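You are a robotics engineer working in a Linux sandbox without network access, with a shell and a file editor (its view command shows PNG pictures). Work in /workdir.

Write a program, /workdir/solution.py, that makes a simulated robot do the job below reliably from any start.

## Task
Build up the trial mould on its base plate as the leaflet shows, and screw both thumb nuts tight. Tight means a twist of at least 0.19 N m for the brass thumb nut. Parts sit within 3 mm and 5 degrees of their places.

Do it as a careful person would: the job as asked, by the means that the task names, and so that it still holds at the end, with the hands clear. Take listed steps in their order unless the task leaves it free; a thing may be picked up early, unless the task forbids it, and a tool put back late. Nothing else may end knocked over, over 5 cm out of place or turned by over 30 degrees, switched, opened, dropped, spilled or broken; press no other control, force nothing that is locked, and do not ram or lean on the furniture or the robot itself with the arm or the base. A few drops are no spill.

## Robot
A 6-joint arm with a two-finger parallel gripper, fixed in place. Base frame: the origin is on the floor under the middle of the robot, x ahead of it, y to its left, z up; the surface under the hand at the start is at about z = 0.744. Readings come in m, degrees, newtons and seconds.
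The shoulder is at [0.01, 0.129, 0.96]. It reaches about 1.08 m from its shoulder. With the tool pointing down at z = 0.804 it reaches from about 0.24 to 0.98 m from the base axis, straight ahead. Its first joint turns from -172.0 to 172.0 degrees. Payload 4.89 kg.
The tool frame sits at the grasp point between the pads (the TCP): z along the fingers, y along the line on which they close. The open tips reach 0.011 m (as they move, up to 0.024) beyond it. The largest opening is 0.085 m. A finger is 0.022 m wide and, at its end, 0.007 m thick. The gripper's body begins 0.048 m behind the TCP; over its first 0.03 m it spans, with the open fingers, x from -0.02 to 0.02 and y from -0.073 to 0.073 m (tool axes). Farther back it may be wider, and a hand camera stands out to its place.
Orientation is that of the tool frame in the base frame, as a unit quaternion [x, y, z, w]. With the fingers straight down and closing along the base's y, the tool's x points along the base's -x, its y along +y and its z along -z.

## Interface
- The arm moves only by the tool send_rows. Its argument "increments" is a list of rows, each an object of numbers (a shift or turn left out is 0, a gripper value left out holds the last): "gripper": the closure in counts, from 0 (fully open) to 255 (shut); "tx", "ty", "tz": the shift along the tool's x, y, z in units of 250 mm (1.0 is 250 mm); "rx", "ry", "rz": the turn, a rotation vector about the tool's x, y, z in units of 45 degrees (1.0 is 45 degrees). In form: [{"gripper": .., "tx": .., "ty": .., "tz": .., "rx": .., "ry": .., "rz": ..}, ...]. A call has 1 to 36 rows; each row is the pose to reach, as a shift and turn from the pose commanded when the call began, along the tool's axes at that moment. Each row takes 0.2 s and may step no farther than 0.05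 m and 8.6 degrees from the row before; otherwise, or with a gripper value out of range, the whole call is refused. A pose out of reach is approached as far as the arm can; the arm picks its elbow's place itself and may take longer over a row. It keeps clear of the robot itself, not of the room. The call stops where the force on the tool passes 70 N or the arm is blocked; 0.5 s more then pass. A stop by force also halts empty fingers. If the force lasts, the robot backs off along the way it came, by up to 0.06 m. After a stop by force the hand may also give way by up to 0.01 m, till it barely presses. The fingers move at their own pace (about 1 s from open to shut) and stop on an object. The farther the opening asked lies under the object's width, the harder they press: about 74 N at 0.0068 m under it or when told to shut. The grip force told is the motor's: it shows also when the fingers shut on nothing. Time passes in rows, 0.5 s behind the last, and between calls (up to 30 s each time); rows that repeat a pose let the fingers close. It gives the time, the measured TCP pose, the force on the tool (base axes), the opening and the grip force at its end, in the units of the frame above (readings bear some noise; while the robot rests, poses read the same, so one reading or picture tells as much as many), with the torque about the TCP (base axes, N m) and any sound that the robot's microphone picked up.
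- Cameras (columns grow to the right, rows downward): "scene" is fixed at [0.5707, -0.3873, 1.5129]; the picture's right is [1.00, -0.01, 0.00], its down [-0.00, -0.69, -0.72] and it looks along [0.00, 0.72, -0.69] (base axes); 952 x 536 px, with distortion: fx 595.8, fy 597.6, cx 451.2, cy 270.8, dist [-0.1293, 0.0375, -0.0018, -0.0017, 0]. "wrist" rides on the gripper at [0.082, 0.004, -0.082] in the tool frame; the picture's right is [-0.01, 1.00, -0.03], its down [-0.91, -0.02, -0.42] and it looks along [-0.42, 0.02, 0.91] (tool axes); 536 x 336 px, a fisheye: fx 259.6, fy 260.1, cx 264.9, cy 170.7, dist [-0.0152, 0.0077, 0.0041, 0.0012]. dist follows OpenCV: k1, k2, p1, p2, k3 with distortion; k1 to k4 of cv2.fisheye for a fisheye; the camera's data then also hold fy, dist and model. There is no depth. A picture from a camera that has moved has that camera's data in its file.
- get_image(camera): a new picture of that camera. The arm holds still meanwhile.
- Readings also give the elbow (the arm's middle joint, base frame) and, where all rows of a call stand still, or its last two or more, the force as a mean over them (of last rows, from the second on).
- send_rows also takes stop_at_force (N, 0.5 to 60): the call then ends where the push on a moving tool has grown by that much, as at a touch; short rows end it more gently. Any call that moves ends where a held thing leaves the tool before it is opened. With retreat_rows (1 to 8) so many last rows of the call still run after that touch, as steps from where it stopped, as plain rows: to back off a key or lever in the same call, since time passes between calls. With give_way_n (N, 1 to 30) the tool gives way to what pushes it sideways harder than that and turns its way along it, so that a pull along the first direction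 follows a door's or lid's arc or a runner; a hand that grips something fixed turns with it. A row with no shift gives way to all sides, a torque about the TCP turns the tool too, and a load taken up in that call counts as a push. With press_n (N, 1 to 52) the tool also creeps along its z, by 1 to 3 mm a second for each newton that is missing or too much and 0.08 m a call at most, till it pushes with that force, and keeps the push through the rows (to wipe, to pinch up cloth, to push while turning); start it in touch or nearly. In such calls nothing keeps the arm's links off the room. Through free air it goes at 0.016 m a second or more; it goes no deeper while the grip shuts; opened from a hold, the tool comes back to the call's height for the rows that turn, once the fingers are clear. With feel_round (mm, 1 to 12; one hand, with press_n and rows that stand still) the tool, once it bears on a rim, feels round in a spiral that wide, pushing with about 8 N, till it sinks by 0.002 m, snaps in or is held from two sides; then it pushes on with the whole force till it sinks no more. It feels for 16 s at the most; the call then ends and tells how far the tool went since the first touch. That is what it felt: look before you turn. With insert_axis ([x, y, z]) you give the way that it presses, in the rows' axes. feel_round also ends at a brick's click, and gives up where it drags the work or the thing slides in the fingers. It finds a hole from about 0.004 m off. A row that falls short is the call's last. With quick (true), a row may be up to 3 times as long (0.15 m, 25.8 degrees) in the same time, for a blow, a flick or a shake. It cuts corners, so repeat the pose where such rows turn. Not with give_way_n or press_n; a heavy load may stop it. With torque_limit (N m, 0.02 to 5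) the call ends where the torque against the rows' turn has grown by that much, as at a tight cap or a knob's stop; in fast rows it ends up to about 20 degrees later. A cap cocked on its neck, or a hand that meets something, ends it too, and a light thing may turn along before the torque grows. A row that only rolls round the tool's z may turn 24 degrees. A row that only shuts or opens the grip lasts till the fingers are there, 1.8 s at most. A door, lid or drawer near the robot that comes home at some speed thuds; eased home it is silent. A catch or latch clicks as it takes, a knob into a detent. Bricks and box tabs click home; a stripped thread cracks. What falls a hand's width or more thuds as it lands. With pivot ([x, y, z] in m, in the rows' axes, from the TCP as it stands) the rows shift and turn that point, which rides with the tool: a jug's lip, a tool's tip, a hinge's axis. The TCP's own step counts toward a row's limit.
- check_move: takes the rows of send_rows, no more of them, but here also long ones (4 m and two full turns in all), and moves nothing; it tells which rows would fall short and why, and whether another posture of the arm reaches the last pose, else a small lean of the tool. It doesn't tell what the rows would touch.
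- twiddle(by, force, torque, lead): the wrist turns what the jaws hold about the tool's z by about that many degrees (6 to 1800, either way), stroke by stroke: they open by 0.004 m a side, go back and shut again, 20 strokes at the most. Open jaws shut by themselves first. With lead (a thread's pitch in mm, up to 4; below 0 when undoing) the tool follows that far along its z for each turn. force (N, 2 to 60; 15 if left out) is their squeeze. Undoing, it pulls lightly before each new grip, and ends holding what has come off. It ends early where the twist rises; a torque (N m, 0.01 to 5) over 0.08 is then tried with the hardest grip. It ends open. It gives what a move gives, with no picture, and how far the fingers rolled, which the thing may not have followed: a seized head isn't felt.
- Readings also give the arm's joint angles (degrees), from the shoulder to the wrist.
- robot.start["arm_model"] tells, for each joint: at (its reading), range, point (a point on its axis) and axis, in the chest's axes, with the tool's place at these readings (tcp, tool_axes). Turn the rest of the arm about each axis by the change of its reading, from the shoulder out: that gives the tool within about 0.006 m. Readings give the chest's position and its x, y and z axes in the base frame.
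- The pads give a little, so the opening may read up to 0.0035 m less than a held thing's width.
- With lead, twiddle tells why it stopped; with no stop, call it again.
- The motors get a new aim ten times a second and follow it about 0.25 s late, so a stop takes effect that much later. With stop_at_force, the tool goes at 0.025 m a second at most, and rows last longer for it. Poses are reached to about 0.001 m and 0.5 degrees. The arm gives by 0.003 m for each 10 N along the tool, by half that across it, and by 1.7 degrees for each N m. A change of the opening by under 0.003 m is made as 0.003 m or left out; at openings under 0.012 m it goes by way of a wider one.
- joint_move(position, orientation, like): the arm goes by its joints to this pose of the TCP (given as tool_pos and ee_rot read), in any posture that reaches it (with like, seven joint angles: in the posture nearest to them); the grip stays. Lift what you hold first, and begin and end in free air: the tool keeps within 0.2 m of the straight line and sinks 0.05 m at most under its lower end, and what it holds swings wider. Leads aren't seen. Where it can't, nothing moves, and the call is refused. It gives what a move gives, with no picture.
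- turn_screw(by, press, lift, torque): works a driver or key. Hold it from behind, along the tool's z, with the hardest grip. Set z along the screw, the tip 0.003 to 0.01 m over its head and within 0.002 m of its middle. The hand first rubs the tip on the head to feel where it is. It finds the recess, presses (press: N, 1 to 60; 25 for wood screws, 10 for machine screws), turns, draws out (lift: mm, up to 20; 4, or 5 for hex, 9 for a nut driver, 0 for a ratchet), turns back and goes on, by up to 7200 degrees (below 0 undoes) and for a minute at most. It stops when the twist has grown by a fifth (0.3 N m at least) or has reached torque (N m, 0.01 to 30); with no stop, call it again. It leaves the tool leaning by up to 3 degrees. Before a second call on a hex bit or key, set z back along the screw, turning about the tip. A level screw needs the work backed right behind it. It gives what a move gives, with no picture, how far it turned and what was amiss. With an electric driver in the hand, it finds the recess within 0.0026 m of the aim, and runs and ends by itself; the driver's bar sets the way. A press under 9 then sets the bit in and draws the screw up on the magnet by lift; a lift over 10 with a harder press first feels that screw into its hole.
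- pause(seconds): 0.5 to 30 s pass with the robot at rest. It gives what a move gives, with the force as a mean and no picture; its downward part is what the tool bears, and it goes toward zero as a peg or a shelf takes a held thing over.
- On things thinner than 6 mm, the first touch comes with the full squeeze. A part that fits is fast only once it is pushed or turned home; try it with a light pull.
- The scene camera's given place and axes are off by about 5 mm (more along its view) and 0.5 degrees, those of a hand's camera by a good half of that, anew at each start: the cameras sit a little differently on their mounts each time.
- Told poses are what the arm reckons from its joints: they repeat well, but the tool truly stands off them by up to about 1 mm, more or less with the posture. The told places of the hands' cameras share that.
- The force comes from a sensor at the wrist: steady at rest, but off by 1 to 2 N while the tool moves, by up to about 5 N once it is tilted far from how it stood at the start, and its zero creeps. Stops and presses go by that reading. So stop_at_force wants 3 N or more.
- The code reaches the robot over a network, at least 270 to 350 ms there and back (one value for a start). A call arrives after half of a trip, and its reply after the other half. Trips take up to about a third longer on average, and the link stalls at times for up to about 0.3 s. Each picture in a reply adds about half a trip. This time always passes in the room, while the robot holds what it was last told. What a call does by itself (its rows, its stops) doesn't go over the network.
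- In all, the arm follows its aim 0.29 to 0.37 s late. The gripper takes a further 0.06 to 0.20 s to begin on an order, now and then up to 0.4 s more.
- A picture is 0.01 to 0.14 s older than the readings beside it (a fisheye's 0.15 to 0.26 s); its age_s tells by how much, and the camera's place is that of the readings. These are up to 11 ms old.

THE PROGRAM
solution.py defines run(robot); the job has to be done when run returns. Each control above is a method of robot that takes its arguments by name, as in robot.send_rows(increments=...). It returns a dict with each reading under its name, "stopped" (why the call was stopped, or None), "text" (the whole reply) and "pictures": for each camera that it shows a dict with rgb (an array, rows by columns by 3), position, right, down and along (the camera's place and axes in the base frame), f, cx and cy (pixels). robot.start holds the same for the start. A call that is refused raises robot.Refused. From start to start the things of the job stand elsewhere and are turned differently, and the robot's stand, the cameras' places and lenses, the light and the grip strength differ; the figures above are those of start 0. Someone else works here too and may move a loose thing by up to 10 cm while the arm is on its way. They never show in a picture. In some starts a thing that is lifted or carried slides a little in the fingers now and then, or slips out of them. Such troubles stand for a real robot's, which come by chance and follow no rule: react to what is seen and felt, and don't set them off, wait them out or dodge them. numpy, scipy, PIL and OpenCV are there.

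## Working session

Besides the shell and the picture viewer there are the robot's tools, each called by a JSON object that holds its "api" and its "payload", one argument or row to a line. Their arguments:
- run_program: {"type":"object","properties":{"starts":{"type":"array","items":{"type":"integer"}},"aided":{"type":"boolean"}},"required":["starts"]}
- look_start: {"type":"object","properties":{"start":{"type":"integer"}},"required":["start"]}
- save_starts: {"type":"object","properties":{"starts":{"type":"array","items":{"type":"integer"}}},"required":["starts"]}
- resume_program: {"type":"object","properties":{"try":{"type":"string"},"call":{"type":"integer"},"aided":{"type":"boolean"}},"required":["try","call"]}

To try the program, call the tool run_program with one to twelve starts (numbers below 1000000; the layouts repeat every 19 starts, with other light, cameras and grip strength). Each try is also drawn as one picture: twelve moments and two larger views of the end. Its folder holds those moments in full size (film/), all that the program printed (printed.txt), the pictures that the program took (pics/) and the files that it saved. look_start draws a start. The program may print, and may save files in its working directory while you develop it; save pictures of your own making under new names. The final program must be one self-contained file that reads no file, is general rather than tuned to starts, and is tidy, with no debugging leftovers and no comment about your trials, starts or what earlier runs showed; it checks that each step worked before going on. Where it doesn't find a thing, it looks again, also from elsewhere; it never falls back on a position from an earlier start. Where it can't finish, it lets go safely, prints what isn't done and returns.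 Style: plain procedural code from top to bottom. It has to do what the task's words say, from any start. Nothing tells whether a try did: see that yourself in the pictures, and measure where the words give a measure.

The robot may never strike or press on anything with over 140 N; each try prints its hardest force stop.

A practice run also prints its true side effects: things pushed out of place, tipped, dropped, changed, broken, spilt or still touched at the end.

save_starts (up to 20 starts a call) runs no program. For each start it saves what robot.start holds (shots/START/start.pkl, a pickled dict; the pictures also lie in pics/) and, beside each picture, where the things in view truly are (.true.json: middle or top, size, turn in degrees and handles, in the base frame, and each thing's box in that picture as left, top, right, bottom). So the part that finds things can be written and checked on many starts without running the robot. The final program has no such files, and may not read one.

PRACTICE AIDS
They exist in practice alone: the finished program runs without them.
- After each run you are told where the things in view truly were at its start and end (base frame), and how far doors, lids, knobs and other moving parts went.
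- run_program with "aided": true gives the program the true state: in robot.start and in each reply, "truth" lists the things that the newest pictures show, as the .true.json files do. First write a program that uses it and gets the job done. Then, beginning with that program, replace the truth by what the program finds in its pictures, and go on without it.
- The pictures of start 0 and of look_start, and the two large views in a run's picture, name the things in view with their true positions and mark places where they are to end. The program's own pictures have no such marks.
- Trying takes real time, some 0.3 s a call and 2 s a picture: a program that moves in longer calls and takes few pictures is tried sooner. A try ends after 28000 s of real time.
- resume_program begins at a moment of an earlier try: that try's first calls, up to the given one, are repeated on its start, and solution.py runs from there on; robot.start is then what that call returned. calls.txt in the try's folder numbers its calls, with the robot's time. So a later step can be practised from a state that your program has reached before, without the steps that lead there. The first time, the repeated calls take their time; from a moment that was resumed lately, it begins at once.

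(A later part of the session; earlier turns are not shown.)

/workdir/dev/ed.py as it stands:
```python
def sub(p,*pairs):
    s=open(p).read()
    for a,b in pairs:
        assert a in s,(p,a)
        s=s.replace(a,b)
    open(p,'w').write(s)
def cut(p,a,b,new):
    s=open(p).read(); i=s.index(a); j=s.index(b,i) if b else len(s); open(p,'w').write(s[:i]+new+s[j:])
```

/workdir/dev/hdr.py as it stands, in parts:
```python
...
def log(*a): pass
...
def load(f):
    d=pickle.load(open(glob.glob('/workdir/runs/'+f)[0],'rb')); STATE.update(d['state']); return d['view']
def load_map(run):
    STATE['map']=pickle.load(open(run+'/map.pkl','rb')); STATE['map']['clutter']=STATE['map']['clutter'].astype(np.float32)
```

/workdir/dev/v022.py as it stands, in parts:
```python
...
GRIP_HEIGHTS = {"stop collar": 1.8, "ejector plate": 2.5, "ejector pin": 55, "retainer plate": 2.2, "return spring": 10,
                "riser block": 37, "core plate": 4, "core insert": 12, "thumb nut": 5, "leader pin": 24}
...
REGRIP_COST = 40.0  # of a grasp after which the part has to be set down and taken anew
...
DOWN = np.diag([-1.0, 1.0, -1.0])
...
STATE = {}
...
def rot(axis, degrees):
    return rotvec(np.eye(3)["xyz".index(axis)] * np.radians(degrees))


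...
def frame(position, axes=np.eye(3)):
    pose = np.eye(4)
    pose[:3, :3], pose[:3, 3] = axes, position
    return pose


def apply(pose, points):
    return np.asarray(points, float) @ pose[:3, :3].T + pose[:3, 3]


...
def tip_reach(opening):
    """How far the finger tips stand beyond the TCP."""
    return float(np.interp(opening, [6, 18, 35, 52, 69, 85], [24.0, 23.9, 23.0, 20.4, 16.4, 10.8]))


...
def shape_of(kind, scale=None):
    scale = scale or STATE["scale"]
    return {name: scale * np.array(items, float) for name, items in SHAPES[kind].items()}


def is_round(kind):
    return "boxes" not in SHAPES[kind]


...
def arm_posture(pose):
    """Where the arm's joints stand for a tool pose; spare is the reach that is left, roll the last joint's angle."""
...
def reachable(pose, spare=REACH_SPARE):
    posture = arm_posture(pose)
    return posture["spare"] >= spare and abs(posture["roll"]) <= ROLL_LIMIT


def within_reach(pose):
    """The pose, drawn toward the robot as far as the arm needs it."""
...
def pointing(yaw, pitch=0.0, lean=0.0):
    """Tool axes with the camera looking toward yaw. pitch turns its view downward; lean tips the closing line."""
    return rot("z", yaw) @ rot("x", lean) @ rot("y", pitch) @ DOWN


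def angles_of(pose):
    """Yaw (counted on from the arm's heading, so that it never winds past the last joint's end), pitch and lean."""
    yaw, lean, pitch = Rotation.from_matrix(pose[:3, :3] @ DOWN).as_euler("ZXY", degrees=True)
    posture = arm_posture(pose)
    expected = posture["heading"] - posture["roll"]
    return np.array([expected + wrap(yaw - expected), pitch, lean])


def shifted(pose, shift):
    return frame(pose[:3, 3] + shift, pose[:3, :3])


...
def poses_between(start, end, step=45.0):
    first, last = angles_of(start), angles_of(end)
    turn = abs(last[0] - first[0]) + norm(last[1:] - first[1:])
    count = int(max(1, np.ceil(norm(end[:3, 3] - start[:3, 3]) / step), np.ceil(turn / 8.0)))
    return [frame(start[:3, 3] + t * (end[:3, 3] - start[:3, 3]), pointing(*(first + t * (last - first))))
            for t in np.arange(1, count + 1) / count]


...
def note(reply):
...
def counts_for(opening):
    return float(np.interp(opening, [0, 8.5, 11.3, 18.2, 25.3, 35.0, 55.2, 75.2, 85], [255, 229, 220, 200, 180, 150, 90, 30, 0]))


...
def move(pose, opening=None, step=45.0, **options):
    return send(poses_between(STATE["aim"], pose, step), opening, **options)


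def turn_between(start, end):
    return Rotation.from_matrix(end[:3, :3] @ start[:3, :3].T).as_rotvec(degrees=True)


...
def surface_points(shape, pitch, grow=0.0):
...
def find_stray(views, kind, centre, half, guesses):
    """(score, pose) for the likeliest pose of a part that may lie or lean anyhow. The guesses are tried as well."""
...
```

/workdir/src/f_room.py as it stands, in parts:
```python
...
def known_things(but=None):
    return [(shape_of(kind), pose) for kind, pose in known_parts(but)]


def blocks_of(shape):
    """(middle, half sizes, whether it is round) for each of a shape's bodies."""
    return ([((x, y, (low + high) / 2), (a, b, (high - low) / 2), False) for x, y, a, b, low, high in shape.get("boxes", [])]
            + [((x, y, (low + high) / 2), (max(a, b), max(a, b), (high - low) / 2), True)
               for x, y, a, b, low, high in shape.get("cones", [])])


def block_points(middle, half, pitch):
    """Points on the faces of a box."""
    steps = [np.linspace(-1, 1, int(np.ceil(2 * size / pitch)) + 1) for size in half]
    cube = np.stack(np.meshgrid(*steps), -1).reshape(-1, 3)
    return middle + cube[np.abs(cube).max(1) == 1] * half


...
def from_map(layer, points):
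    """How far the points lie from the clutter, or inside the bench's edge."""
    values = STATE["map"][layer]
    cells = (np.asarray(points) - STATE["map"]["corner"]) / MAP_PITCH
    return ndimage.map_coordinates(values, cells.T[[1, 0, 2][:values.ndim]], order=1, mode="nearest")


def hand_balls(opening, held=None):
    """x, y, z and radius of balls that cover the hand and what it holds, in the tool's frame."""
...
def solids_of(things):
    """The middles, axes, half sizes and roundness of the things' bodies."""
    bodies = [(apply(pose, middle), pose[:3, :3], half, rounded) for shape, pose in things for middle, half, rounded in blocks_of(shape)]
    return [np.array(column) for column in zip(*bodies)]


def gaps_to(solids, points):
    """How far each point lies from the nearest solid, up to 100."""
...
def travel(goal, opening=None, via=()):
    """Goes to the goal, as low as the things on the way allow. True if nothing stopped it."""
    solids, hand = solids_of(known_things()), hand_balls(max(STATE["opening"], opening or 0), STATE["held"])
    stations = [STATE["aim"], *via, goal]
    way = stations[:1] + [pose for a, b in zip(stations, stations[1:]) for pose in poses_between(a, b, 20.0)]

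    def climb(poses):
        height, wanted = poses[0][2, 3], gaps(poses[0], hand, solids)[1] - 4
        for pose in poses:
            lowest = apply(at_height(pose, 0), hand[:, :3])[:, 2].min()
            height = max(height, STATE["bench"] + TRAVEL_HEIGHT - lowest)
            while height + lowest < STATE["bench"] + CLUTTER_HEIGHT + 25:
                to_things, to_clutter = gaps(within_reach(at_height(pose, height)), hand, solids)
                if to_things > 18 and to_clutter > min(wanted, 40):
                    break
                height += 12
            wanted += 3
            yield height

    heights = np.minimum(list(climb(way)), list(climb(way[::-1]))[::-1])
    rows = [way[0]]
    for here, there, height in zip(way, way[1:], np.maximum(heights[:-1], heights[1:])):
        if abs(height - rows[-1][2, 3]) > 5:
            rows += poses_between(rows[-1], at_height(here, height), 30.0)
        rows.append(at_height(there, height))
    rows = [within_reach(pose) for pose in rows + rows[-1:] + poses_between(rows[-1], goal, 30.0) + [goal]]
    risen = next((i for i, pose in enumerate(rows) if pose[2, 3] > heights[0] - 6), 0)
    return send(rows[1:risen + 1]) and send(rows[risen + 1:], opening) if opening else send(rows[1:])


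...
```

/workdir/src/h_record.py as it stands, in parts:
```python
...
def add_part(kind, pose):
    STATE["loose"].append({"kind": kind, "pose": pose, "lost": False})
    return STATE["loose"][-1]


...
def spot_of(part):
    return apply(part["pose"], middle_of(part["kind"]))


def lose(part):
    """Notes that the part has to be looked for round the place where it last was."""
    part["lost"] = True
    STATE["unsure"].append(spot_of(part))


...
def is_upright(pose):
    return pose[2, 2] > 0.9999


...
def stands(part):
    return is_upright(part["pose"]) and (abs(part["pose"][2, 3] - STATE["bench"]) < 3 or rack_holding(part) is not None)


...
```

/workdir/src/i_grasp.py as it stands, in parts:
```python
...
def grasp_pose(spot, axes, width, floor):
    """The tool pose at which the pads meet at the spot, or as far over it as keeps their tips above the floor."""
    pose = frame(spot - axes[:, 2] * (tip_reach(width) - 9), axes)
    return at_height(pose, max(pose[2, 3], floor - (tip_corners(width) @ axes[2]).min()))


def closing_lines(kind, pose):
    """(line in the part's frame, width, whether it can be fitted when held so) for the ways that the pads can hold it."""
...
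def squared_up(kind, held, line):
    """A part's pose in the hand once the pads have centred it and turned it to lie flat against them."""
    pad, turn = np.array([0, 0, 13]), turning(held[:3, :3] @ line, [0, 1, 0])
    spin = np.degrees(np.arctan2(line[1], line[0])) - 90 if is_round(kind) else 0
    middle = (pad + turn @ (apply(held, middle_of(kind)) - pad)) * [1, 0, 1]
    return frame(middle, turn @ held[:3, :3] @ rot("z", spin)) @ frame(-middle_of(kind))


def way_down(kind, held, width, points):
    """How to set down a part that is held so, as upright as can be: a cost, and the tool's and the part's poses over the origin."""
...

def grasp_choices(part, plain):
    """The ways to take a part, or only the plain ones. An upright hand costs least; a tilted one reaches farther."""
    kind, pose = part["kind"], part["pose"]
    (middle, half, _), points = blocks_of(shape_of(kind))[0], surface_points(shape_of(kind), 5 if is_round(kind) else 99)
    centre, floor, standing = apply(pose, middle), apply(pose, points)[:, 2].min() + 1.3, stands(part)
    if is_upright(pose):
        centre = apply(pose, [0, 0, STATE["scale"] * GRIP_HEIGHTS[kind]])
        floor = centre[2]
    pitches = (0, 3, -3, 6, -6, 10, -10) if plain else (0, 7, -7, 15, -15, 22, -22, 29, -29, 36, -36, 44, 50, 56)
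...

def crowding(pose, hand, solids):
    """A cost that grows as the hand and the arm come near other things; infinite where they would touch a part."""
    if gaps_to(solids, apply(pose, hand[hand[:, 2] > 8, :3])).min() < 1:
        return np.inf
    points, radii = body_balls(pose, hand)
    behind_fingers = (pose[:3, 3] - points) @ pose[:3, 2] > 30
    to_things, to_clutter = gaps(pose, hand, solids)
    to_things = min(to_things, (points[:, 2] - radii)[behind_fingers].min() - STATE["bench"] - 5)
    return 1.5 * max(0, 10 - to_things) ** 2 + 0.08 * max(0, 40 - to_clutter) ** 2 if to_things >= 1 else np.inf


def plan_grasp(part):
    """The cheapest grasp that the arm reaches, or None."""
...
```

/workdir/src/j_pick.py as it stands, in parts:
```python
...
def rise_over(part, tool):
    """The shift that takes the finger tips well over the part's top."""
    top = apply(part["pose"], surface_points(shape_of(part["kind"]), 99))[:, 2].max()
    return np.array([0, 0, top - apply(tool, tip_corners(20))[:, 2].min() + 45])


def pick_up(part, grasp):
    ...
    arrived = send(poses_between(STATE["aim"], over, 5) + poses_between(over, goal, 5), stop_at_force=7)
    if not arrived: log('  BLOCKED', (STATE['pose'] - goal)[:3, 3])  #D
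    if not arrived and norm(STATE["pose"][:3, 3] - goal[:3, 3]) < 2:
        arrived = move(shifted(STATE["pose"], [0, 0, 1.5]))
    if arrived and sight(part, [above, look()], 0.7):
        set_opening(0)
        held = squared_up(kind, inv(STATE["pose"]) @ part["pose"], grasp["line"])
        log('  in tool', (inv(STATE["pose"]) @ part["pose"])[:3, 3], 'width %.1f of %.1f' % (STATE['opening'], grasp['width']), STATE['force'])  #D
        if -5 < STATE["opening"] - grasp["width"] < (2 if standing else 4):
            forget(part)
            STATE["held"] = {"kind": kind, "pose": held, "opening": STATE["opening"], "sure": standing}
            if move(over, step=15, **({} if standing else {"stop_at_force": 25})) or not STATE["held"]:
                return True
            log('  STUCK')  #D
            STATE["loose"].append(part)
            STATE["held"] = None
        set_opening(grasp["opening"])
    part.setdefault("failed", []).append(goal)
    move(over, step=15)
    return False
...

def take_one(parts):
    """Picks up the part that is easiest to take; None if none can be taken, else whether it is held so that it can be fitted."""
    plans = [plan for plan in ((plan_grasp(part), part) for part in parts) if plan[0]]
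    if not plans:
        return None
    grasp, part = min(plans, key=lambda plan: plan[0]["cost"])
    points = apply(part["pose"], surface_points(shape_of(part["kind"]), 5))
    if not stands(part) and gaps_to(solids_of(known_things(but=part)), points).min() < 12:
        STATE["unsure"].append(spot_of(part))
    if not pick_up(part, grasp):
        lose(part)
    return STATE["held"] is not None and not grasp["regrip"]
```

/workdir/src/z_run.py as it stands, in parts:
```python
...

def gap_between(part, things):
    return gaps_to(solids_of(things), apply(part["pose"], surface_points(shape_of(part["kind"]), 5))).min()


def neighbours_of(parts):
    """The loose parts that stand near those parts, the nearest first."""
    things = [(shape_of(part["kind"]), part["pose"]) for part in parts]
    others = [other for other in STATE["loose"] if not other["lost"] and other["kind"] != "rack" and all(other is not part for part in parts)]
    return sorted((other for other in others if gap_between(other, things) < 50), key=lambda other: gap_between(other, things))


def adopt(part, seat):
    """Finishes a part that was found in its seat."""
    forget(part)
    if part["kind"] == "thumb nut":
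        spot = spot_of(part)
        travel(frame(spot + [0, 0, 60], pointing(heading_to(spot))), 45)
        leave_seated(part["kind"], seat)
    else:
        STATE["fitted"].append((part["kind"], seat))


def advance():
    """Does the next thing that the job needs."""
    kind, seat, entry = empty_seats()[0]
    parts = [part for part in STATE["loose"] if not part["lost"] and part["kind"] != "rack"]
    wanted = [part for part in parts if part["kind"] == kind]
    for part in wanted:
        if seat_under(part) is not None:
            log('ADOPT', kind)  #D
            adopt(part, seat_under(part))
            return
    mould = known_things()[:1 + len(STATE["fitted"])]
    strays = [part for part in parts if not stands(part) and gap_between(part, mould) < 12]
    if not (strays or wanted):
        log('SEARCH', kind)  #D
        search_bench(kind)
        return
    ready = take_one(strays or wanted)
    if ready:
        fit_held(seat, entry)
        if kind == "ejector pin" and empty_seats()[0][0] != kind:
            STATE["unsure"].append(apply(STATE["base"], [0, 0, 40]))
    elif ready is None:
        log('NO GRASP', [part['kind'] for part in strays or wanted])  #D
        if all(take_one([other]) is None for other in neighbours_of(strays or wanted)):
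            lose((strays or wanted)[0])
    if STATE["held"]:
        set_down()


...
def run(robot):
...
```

```bash
cd /workdir && python3 - <<'E'
exec(open('dev/ed.py').read())
cut('src/i_grasp.py','def grasp_choices','def crowding','''def pad_overlap(tool, faces, width):
    """How far inside its edges the worse of the two pads meets the part's face."""
    on_pad = (faces - tool[:3, 3]) @ tool[:3, :3]
    return np.minimum(tip_reach(width) - on_pad[..., 2], 11 - np.abs(on_pad[..., 0])).max(1).min()


def grasps_across(part, line, width, plain):
    """(cost, spot, tool pose, how far its closing line is tipped off the part's) for grasps across one line of the part."""
    kind, pose = part["kind"], part["pose"]
    (middle, half, _), across = blocks_of(shape_of(kind))[0], pose[:3, :3] @ line
    yaw, slope = np.degrees([np.arctan2(-across[0], across[1]), np.arcsin(across[2])])
    centre, floor, along = apply(pose, middle), points_of(part)[:, 2].min() + 1.3, pose[:3, np.argmax(half)]
    if is_upright(pose):
        centre = apply(pose, [0, 0, STATE["scale"] * GRIP_HEIGHTS[kind]])
        floor = centre[2]
    if is_upright(pose) or max(half) < 2 * np.median(half) or abs(along @ across) > 0.5:
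        along = rot("z", yaw)[:, 0]
    along = along * max(9, np.abs(along @ pose[:3, :3]) @ half)
    face = middle + block_points(0, half * (np.eye(3)[2] if is_round(kind) and not line[2] else 1 - np.abs(line)) + 0.01, 2.5)
    faces = apply(pose, [face + line * width / 2, face - line * width / 2])
    pitches = (0, 3, -3, 6, -6, 10, -10) if plain else (0, 7, -7, 15, -15, 22, -22, 29, -29, 36, -36, 44, 50, 56)
    shares = (0,) if plain else (0, 0.5, -0.5) if is_round(kind) and is_upright(pose) else (0, 0.3, -0.3, 0.6, -0.6, 0.85, -0.85)
    for pitch, share, lift, tipped in product(pitches, shares, (0,) if stands(part) else (0, 1.5, 5), (0, 12) if abs(slope) > 20.5 else (0,)):
        spot, lean = centre + share * along, slope - np.sign(slope) * tipped
        tool = shifted(grasp_pose(spot, pointing(yaw, pitch, lean), width, floor + abs(lean) / 12), [0, 0, lift])
        overlap = pad_overlap(tool, faces, width)
        if overlap > 1.8:
            yield abs(pitch) + abs(lean) + 4 * tipped + 25 * abs(share) + 4 * max(0, 6 - overlap), spot, tool, tipped


def grasp_choices(part, plain):
    """The ways to take a part, or only the plain ones. A skewed hand turns the part as it shuts."""
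    kind, pose = part["kind"], part["pose"]
    points = apply(inv(pose), points_of(part))
    for line, width, fits in closing_lines(kind, pose):
        skews = (0,) if plain or abs(pose[2, :3] @ line) > 0.14 or is_round(kind) and abs(pose[2, 2]) > 0.85 else (0, 14, -14, 27, -27)
        for cost, spot, tool, tipped in grasps_across(part, line, width, plain):
            regrip = not (plain and fits and stands(part) and (kind != "thumb nut" or is_upright(-tool)))
            if regrip:
                cost += REGRIP_COST + way_down(kind, squared_up(kind, inv(tool) @ pose, line), width, points)[0]
            for skew in skews:
                askew = np.radians(abs(skew) + tipped)
                yield {"cost": cost + skew ** 2 / 5, "pose": frame(spot, rot("z", skew)) @ shifted(tool, -spot), "line": line,
                       "width": width, "span": width / np.cos(askew) + 22 * np.tan(askew), "regrip": regrip}


''')
sub('src/h_record.py',('''def lose(part):''','''def points_of(part):
    return apply(part["pose"], surface_points(shape_of(part["kind"]), 4 if is_round(part["kind"]) else 8))


def gap_between(part, things):
    return gaps_to(solids_of(things), points_of(part)).min()


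def lose(part):'''))
cut('src/z_run.py','def gap_between','def neighbours_of','')
sub('src/j_pick.py',('''    top = apply(part["pose"], surface_points(shape_of(part["kind"]), 99))[:, 2].max()
    return np.array([0, 0, top - ''','''    return np.array([0, 0, points_of(part)[:, 2].max() - '''),
('''    points = apply(part["pose"], surface_points(shape_of(part["kind"]), 5))
    if not stands(part) and gaps_to(solids_of(known_things(but=part)), points).min() < 12:''','''    if not stands(part) and gap_between(part, known_things(but=part)) < 12:'''),
('''if -5 < STATE["opening"] - grasp["width"] < (2 if standing else 4):''','''if grasp["width"] - 5 < STATE["opening"] < grasp["span"] + (2 if standing else 4):'''),
('''"sure": standing}''','''
                             "sure": standing and STATE["opening"] < grasp["width"] + 2}'''),
('''"opening": STATE["opening"], \n''','''"opening": STATE["opening"],\n'''),
('''def take_one''','''def plan_nudge(part):
    """The first and last tool pose of a push with the shut fingers that moves the part toward free room, or None."""
    points, middle, hand = points_of(part), spot_of(part), hand_balls(0)
    others, solids, choices = solids_of(known_things(but=part)), solids_of(known_things()), []
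    for heading in range(0, 360, 20):
        axes = rot("z", heading)
        room = [gaps_to(others, points + axes @ [step, 0, 2]) for step in (5, 15, 30, 45)]
        hindered = 3000 * np.mean(np.equal(room, 0)) - 2 * np.minimum(room[-1], 40).mean()
        hindered += arm_posture(frame(middle, DOWN))["spare"] / 4 - arm_posture(frame(middle + 45 * axes[:, 0], DOWN))["spare"] / 4
        local = (points - middle) @ axes
        for aside in (0, 8, -8, 20, -20):
            lane = local[np.abs(local[:, 1] - aside) < 7]
            for turn, pitch in product((0, 90, 180, 270), (0, 25, -25)) if len(lane) else ():
                rear = lane[lane[:, 0] < lane[:, 0].min() + 4]
                spot = middle + axes @ [rear[:, 0].min() - (12 if turn % 180 else 16), aside, rear[:, 2].min() + 1.5]
                start = grasp_pose(spot, pointing(heading + turn, pitch), 0, spot[2])
                tried = sum(norm(turn_between(start, failed)) < 25 for failed in part.get("failed", []))
                choices.append((hindered + abs(aside) + abs(pitch) + 150 * tried, start, shifted(start, 45 * axes[:, 0])))
    for _, start, end in sorted(choices, key=lambda choice: choice[0]):
        if (reachable(start) and reachable(end) and from_map("edge", [end[:3, 3]])[0] > 60 and crowding(start, hand, solids) < 250
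                and all(crowding(pose, hand, others) < 250 for pose in poses_between(start, end, 8)[:3])):
            return start, end
    return None


def nudge(part):
    """Pushes a part that can't be gripped a little way. False if there is no room for that either."""
    plan = plan_nudge(part)
    if plan:
        start, end = plan
        log('NUDGE', part['kind'], angles_of(start), STATE['base'][:3, :3].T @ (end - start)[:3, 3])  #D
        part.setdefault("failed", []).append(start)
        if travel(within_reach(shifted(start, rise_over(part, start))), 0) and move(start, step=5, stop_at_force=6):
            move(end, step=4, stop_at_force=12)
        move(within_reach(shifted(STATE["aim"], rise_over(part, STATE["aim"]))), step=10)
        lose(part)
    return plan is not None


def take_one'''))
sub('src/f_room.py',('if opening else send(rows[1:])','if opening is not None else send(rows[1:])'))
sub('src/z_run.py',('''        if all(take_one([other]) is None for other in neighbours_of(strays or wanted)):
            lose((strays or wanted)[0])
''','''        make_room(strays or wanted)
'''),('''def adopt''','''def make_room(parts):
    """For parts that can't be gripped: takes a neighbour away or else pushes one of them."""
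    if all(take_one([other]) is None for other in neighbours_of(parts)) and not any(nudge(part) for part in parts):
        lose(parts[0])


def adopt'''))
sub('dev/S',("show=float(t.split()[2])<.5 or abs(float(t.strip(' ]').split()[-1]))>1.8","show=float(t.split()[2])<.5 or (abs(float(t.strip(' ]').split()[-1]))>3 and 'nut' not in last)"),
("        if t.startswith('pick') and 'STRAY'","        if t.startswith(('pick','ADOPT')): last=t\n        if re.match(r'look over \\[[- 0.]* 40',t): continue\n        if t.startswith('pick') and 'STRAY'"),
("|down at","|down at|felt"),("print(re.sub(r'  +',' ',l)[:230])","print(short(l))"),("print(pick)","print(short(pick))"),
("print(time.ctime())","""print(time.ctime())
def short(l):
    l=re.sub(r'\\[(.*?)\\]',lambda m:'['+' '.join('%.0f'%(float(x)+.01) for x in m[1].split())+']' if re.fullmatch(r'[-\\d. e+]*',m[1]) else m[0],l)
    return re.sub(r'  +',' ',l[:4]+l[6:]).replace('ejector pin','epin').replace('score ','').replace('weight ','').replace(' rival ','/')[:170]"""))
open('dev/inject.py','w').write('''
_carry = carry
INJECT = {'rng': None, 'count': {}}
def carry(goal):
    """dev only: lets the part go somewhere on the way now and then"""
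    if INJECT['rng'] is None: INJECT['rng'] = np.random.default_rng(int(STATE['bench'] * 1000))
    rng, kind, robot = INJECT['rng'], STATE['held']['kind'], STATE['robot']
    if INJECT['count'].get(kind, 0) >= 1 or rng.random() > (0.6 if 'plate' in kind else 0.4): return _carry(goal)
    INJECT['count'][kind] = 1
    global send
    _send = send
    def cut_send(poses, opening=None, **o):
        n = int(rng.integers(2, len(poses))); poses = poses[:n]
        if n > 30 and not _send(poses[:-20]): return False
        poses = poses[-20:] if n > 30 else poses
        rows = []
        for i, pose in enumerate(poses + poses[-1:] * 2):
            step = inv(STATE['aim']) @ pose
            rows.append(dict(zip(("tx", "ty", "tz", "rx", "ry", "rz"), map(float, [*step[:3, 3] / 250, *Rotation.from_matrix(step[:3, :3]).as_rotvec(degrees=True) / 45]))))
            if i >= len(poses) - 3: rows[-1]['gripper'] = counts_for(STATE['opening'] + 10)
        reply = robot.send_rows(increments=rows); log('INJECTED')
        note(dict(reply, stopped='left the tool')); STATE['aim'] = STATE['pose']
        return False
    send = cut_send
    try: return _carry(goal)
    finally: send = _send
''')
E
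cd dev; OMP_NUM_THREADS=1 timeout 570 python3 t15.py 020_start97/31 | tail -3; cat > t16.py <<'E'
from hdr import *
def one(run):
    out=[]
    for f in sorted(glob.glob(run+'/drop*.pkl')):
        d=pickle.load(open(f,'rb')); STATE.update(d['state']); kind=d['kind']; load_map(run)
        STATE['loose']=[dict(p,lost=False) for p in STATE['loose'] if not p.get('lost')]
        sc,pose=find_stray(d['views'],kind,d['spot'],170,[]); p=add_part(kind,pose); t=time.time()
        g=plan_grasp(p); t1=time.time()-t; n=plan_nudge(p) if not g or g['cost']>350 else 0
        if not stands(p): out.append('%s/%s %-14s %.2f tilt %3.0f low %4.1f %s %s %.0fs %s'%(run[-3:],f[-6:-4],kind,sc,np.degrees(np.arccos(np.clip(pose[2,2],-1,1))),points_of(p)[:,2].min()-STATE['bench'],g and '%.0f'%g['cost'],g and angles_of(g['pose'])[1:].round(),t1,'' if n==0 else 'nudge %s'%(n is not None)))
    return out
from multiprocessing import Pool
for o in Pool(2).imap(one,sorted(glob.glob('/workdir/runs/021*'))): print('\n'.join(o),flush=True)
E
OMP_NUM_THREADS=1 timeout 500 python3 t16.py | sort -k2,3
```

```text
retainer plate  False ('205', array([-62.91,  36.  , -19.75]), array([0., 1., 0.])) 1s
ejector pin  False ('363', array([-79.74, -29.  ,   0.  ]), array([-1.,  0., -0.])) 1s
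ejector pin  False ('298', array([-48.5, -36. ,   0. ]), array([-0.96,  0.3 , -0.  ])) 1s
108/05 core insert    0.88 tilt   0 low 36.9 41 [ 0. -0.] 0s 
111/05 core insert    0.84 tilt  90 low -0.0 107 [-36.  -0.] 1s 
103/15 core plate     0.41 tilt  13 low 15.8 51 [0. 7.] 0s 
103/00 ejector pin    0.62 tilt  92 low 15.3 235 [-36.   0.] 1s 
103/07 ejector pin    0.50 tilt  92 low -0.0 213 [-36.   0.] 0s 
103/13 ejector pin    0.52 tilt  92 low  0.1 206 [-36.   0.] 0s 
104/00 ejector pin    0.56 tilt  92 low 17.8 202 [-29.  -0.] 1s 
104/07 ejector pin    0.74 tilt   0 low 19.4 40 [ 0. -0.] 0s 
104/13 ejector pin    0.56 tilt  92 low  0.0 110 [-36.  -0.] 0s 
106/00 ejector pin    0.46 tilt  92 low  0.1 452 [3. 0.] 0s nudge True
106/13 ejector pin    0.45 tilt  92 low  0.0 447 [0. 0.] 0s nudge True
108/00 ejector pin    0.49 tilt 108 low  0.0 556 [7. 0.] 1s nudge True
108/07 ejector pin    0.52 tilt  92 low  0.0 542 [0. 0.] 1s nudge True
108/13 ejector pin    0.52 tilt  92 low  0.0 541 [0. 0.] 1s nudge True
111/00 ejector pin    0.49 tilt  86 low  0.0 205 [-29. -20.] 1s 
111/07 ejector pin    0.52 tilt  92 low  0.0 114 [-36.  -0.] 0s 
111/13 ejector pin    0.57 tilt  92 low  0.0 136 [-36.   0.] 0s 
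103/12 ejector plate  0.64 tilt  90 low  0.0 139 [0. 0.] 0s 
106/12 ejector plate  0.76 tilt   0 low 20.5 43 [0. 0.] 0s 
111/12 ejector plate  0.82 tilt  21 low  0.0 63 [  0. -20.] 0s 
103/01 leader pin     0.59 tilt  93 low -0.1 293 [-36.  -0.] 1s 
103/09 leader pin     0.57 tilt  93 low -0.0 547 [0. 0.] 1s nudge True
104/01 leader pin     0.68 tilt  93 low 15.9 253 [-29.   0.] 1s 
104/09 leader pin     0.68 tilt  92 low  0.0 156 [-36.   0.] 1s 
106/09 leader pin     0.57 tilt  93 low -0.1 176 [-29.   0.] 1s 
111/01 leader pin     0.67 tilt  52 low  0.0 78 [-10.   0.] 0s 
104/08 retainer plate 0.92 tilt  24 low  0.0 101 [ -7. -24.] 1s 
108/08 retainer plate 0.66 tilt  90 low  0.0 162 [ 0. -0.] 0s 
104/03 return spring  0.63 tilt  90 low 15.1 155 [-29.   0.] 1s 
106/03 return spring  0.58 tilt  90 low  0.0 117 [-36.   0.] 1s 
106/11 return spring  0.65 tilt  90 low  0.1 123 [-36.   0.] 1s 
108/03 return spring  0.81 tilt   0 low 18.0 40 [0. 0.] 0s 
108/11 return spring  0.79 tilt   0 low 18.2 40 [0. 0.] 0s 
111/03 return spring  0.67 tilt  90 low -0.0 107 [-22.   0.] 1s 
103/04 riser block    0.69 tilt  90 low 14.1 128 [-22.   0.] 1s 
103/14 riser block    0.73 tilt  90 low  0.0 122 [-36.   0.] 1s 
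104/04 riser block    0.76 tilt  90 low -0.0 115 [-36.  -0.] 1s 
104/14 riser block    0.71 tilt  90 low  0.0 101 [-36.  -0.] 1s 
106/04 riser block    0.76 tilt  90 low  0.0 93 [-36.   0.] 1s 
106/14 riser block    0.69 tilt  90 low  0.0 96 [-36.   0.] 1s 
108/04 riser block    0.69 tilt  90 low 14.2 143 [-22.  -0.] 1s 
111/04 riser block    0.74 tilt  90 low  0.0 109 [-36.   0.] 1s 
111/14 riser block    0.76 tilt  57 low -0.0 79 [ 0. -0.] 1s 
103/06 stop collar    0.66 tilt  90 low  0.0 179 [-15.   0.] 1s 
106/06 stop collar    0.58 tilt  46 low -0.0 77 [0. 0.] 0s 
108/06 stop collar    0.75 tilt  90 low  0.0 144 [-15.   0.] 1s 
103/02 thumb nut      0.77 tilt  43 low -0.0 121 [ 10. -13.] 1s 
103/10 thumb nut      0.61 tilt  77 low  0.0 92 [-3.  0.] 1s 
104/02 thumb nut      0.64 tilt  90 low -0.0 189 [-10. -20.] 1s 
108/02 thumb nut      0.78 tilt 180 low  0.0 522 [-36.   0.] 2s nudge True
108/10 thumb nut      0.78 tilt 180 low  0.0 522 [-36.   0.] 2s nudge True
111/02 thumb nut      0.78 tilt  54 low 16.0 94 [-10.  16.] 2s 
```

```bash
cd /workdir && wc -l src/* && cat dev/build.sh dev/inject.py dev/dbg.py dev/S
```

```text
    97 src/a_head.py
   294 src/b_vision.py
   189 src/c_find.py
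   177 src/d_motion.py
   164 src/e_survey.py
   185 src/f_room.py
   212 src/g_locate.py
   174 src/h_record.py
   168 src/i_grasp.py
   115 src/j_pick.py
   141 src/k_fit.py
    86 src/z_run.py
  2002 total
#!/bin/bash
cd /workdir; cat src/*.py "$@" > solution.py; python3 -m py_compile solution.py && date

_carry = carry
INJECT = {'rng': None, 'count': {}}
def carry(goal):
    """dev only: lets the part go somewhere on the way now and then"""
    if INJECT['rng'] is None: INJECT['rng'] = np.random.default_rng(int(STATE['bench'] * 1000))
    rng, kind, robot = INJECT['rng'], STATE['held']['kind'], STATE['robot']
    if INJECT['count'].get(kind, 0) >= 1 or rng.random() > (0.6 if 'plate' in kind else 0.4): return _carry(goal)
    INJECT['count'][kind] = 1
    global send
    _send = send
    def cut_send(poses, opening=None, **o):
        n = int(rng.integers(2, len(poses))); poses = poses[:n]
        if n > 30 and not _send(poses[:-20]): return False
        poses = poses[-20:] if n > 30 else poses
        rows = []
        for i, pose in enumerate(poses + poses[-1:] * 2):
            step = inv(STATE['aim']) @ pose
            rows.append(dict(zip(("tx", "ty", "tz", "rx", "ry", "rz"), map(float, [*step[:3, 3] / 250, *Rotation.from_matrix(step[:3, :3]).as_rotvec(degrees=True) / 45]))))
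            if i >= len(poses) - 3: rows[-1]['gripper'] = counts_for(STATE['opening'] + 10)
        reply = robot.send_rows(increments=rows); log('INJECTED')
        note(dict(reply, stopped='left the tool')); STATE['aim'] = STATE['pose']
        return False
    send = cut_send
    try: return _carry(goal)
    finally: send = _send
import pickle, os
np.set_printoptions(precision=2, suppress=True, linewidth=200)
LOG = []
KEPT = []
def log(*a):
    r = STATE.get('reply') or {}
    LOG.append('%6.1f ' % r.get('time_s', 0) + ' '.join(str(x) for x in a))
    open('log.txt', 'a').write(LOG[-1] + '\n')
def raw(v): return {k: v[k] for k in ('rgb','told','f','c','dist','fisheye','opening')}
def snapshot(): return pickle.loads(pickle.dumps({k: v for k, v in STATE.items() if k not in ('robot', 'reply', 'views', 'map')}))
def keep(view, tag, items=()):
    KEPT.append(tag)
    s = snapshot(); s.pop('map', None)
    pickle.dump(dict(view=raw(view), tag=tag, items=items, state=s), open('k%03d_%s.pkl' % (len(KEPT), tag.replace(' ', '_')), 'wb'))
SAVES = []
def save_state():
    tag = '%d_%d' % (len(SAVES), len(STATE['fitted'])); SAVES.append(tag)
    pickle.dump(snapshot(), open('state_%s.pkl' % tag, 'wb'))
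    if not os.path.exists('map.pkl'): pickle.dump(dict(STATE['map'], clutter=np.minimum(STATE['map']['clutter'], 255).astype(np.uint8)), open('map.pkl', 'wb'))
    log('state', tag)
def restore(robot, path):
    STATE.clear(); STATE.update(pickle.load(open('/workdir/runs/' + path, 'rb'))); STATE['robot'] = robot
    STATE['map'] = pickle.load(open('/workdir/runs/' + path.split('/')[0] + '/map.pkl', 'rb')); STATE['map']['clutter'] = STATE['map']['clutter'].astype(np.float32)
    rest()

USUAL = ('stopped', 'text', 'time_s', 'tool_pos', 'ee_rot', 'ft_force', 'mean force', 'wrist_torque', 'width', 'finger_force', 'joint', 'elbow', 'chest', 'pictures')
def brief(reply): return ''
def heard(reply):
    t = ' '.join(l for l in reply['text'].split('\n') if not l.startswith(USUAL))
    if t.strip(): log('   SAYS', t)
#!/usr/bin/env python3
# S [run prefix]: anomalies of the runs of the last batch
import sys,glob,re,time
print(time.ctime())
def short(l):
    l=re.sub(r'\[(.*?)\]',lambda m:'['+' '.join('%.0f'%(float(x)+.01) for x in m[1].split())+']' if re.fullmatch(r'[-\d. e+]*',m[1]) else m[0],l)
    return re.sub(r'  +',' ',l[:4]+l[6:]).replace('ejector pin','epin').replace('score ','').replace('weight ','').replace(' rival ','/')[:170]
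pre=sys.argv[1] if len(sys.argv)>1 else sorted(glob.glob('/workdir/runs/*'))[-1].split('/')[-1][:3]
for d in sorted(glob.glob('/workdir/runs/%s*'%pre)):
    try: L=open(d+'/log.txt').read().splitlines()
    except OSError: print(d,'no log'); continue
    n=int(d.split('start')[-1]); st=[l for l in L if ' state ' in l]
    print('==',d.split('/')[-1],'layout',n%19,st[-1] if st else '')
    pick=None
    for l in L:
        t=l[7:].strip(); show=False
        if t.startswith(('pick','ADOPT')): last=t
        if re.match(r'look over \[[- 0.]* 40',t): continue
        if t.startswith('pick') and 'STRAY' not in t: pick=re.sub(r'  +',' ',l.split('standing')[0]); continue
        if t.startswith('pick'): pick=None
        if t.startswith('survey'): show='parts 20' not in t or float(t.split()[1])<.6
        elif t.startswith('sight'): show=float(t.split()[-1])<.45; l=re.sub(r'\[.*?\]','',l,count=1)
        elif t.startswith('record'): show='None' in t or float(re.search(r'[01]\.\d\d',t)[0])<.48
        elif t.startswith('seen over'): show=float(t.split()[2])<.5 or (abs(float(t.strip(' ]').split()[-1]))>3 and 'nut' not in last)
        elif t.startswith('twiddled'): show=not re.search('None|torque asked',t)
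        elif t.startswith('SAYS'): show=not re.search('fingers rolled|first touch',t)
        elif t.startswith('STOP'): show=not re.search('left the tool|sank and bears',t)
        else: show=not re.match('settle|held|base|mend|in tool|state|lowered|rough|thing|pushed|down at|felt',t)
        if show:
            if pick: print(short(pick)); pick=None
            print(short(l))
```

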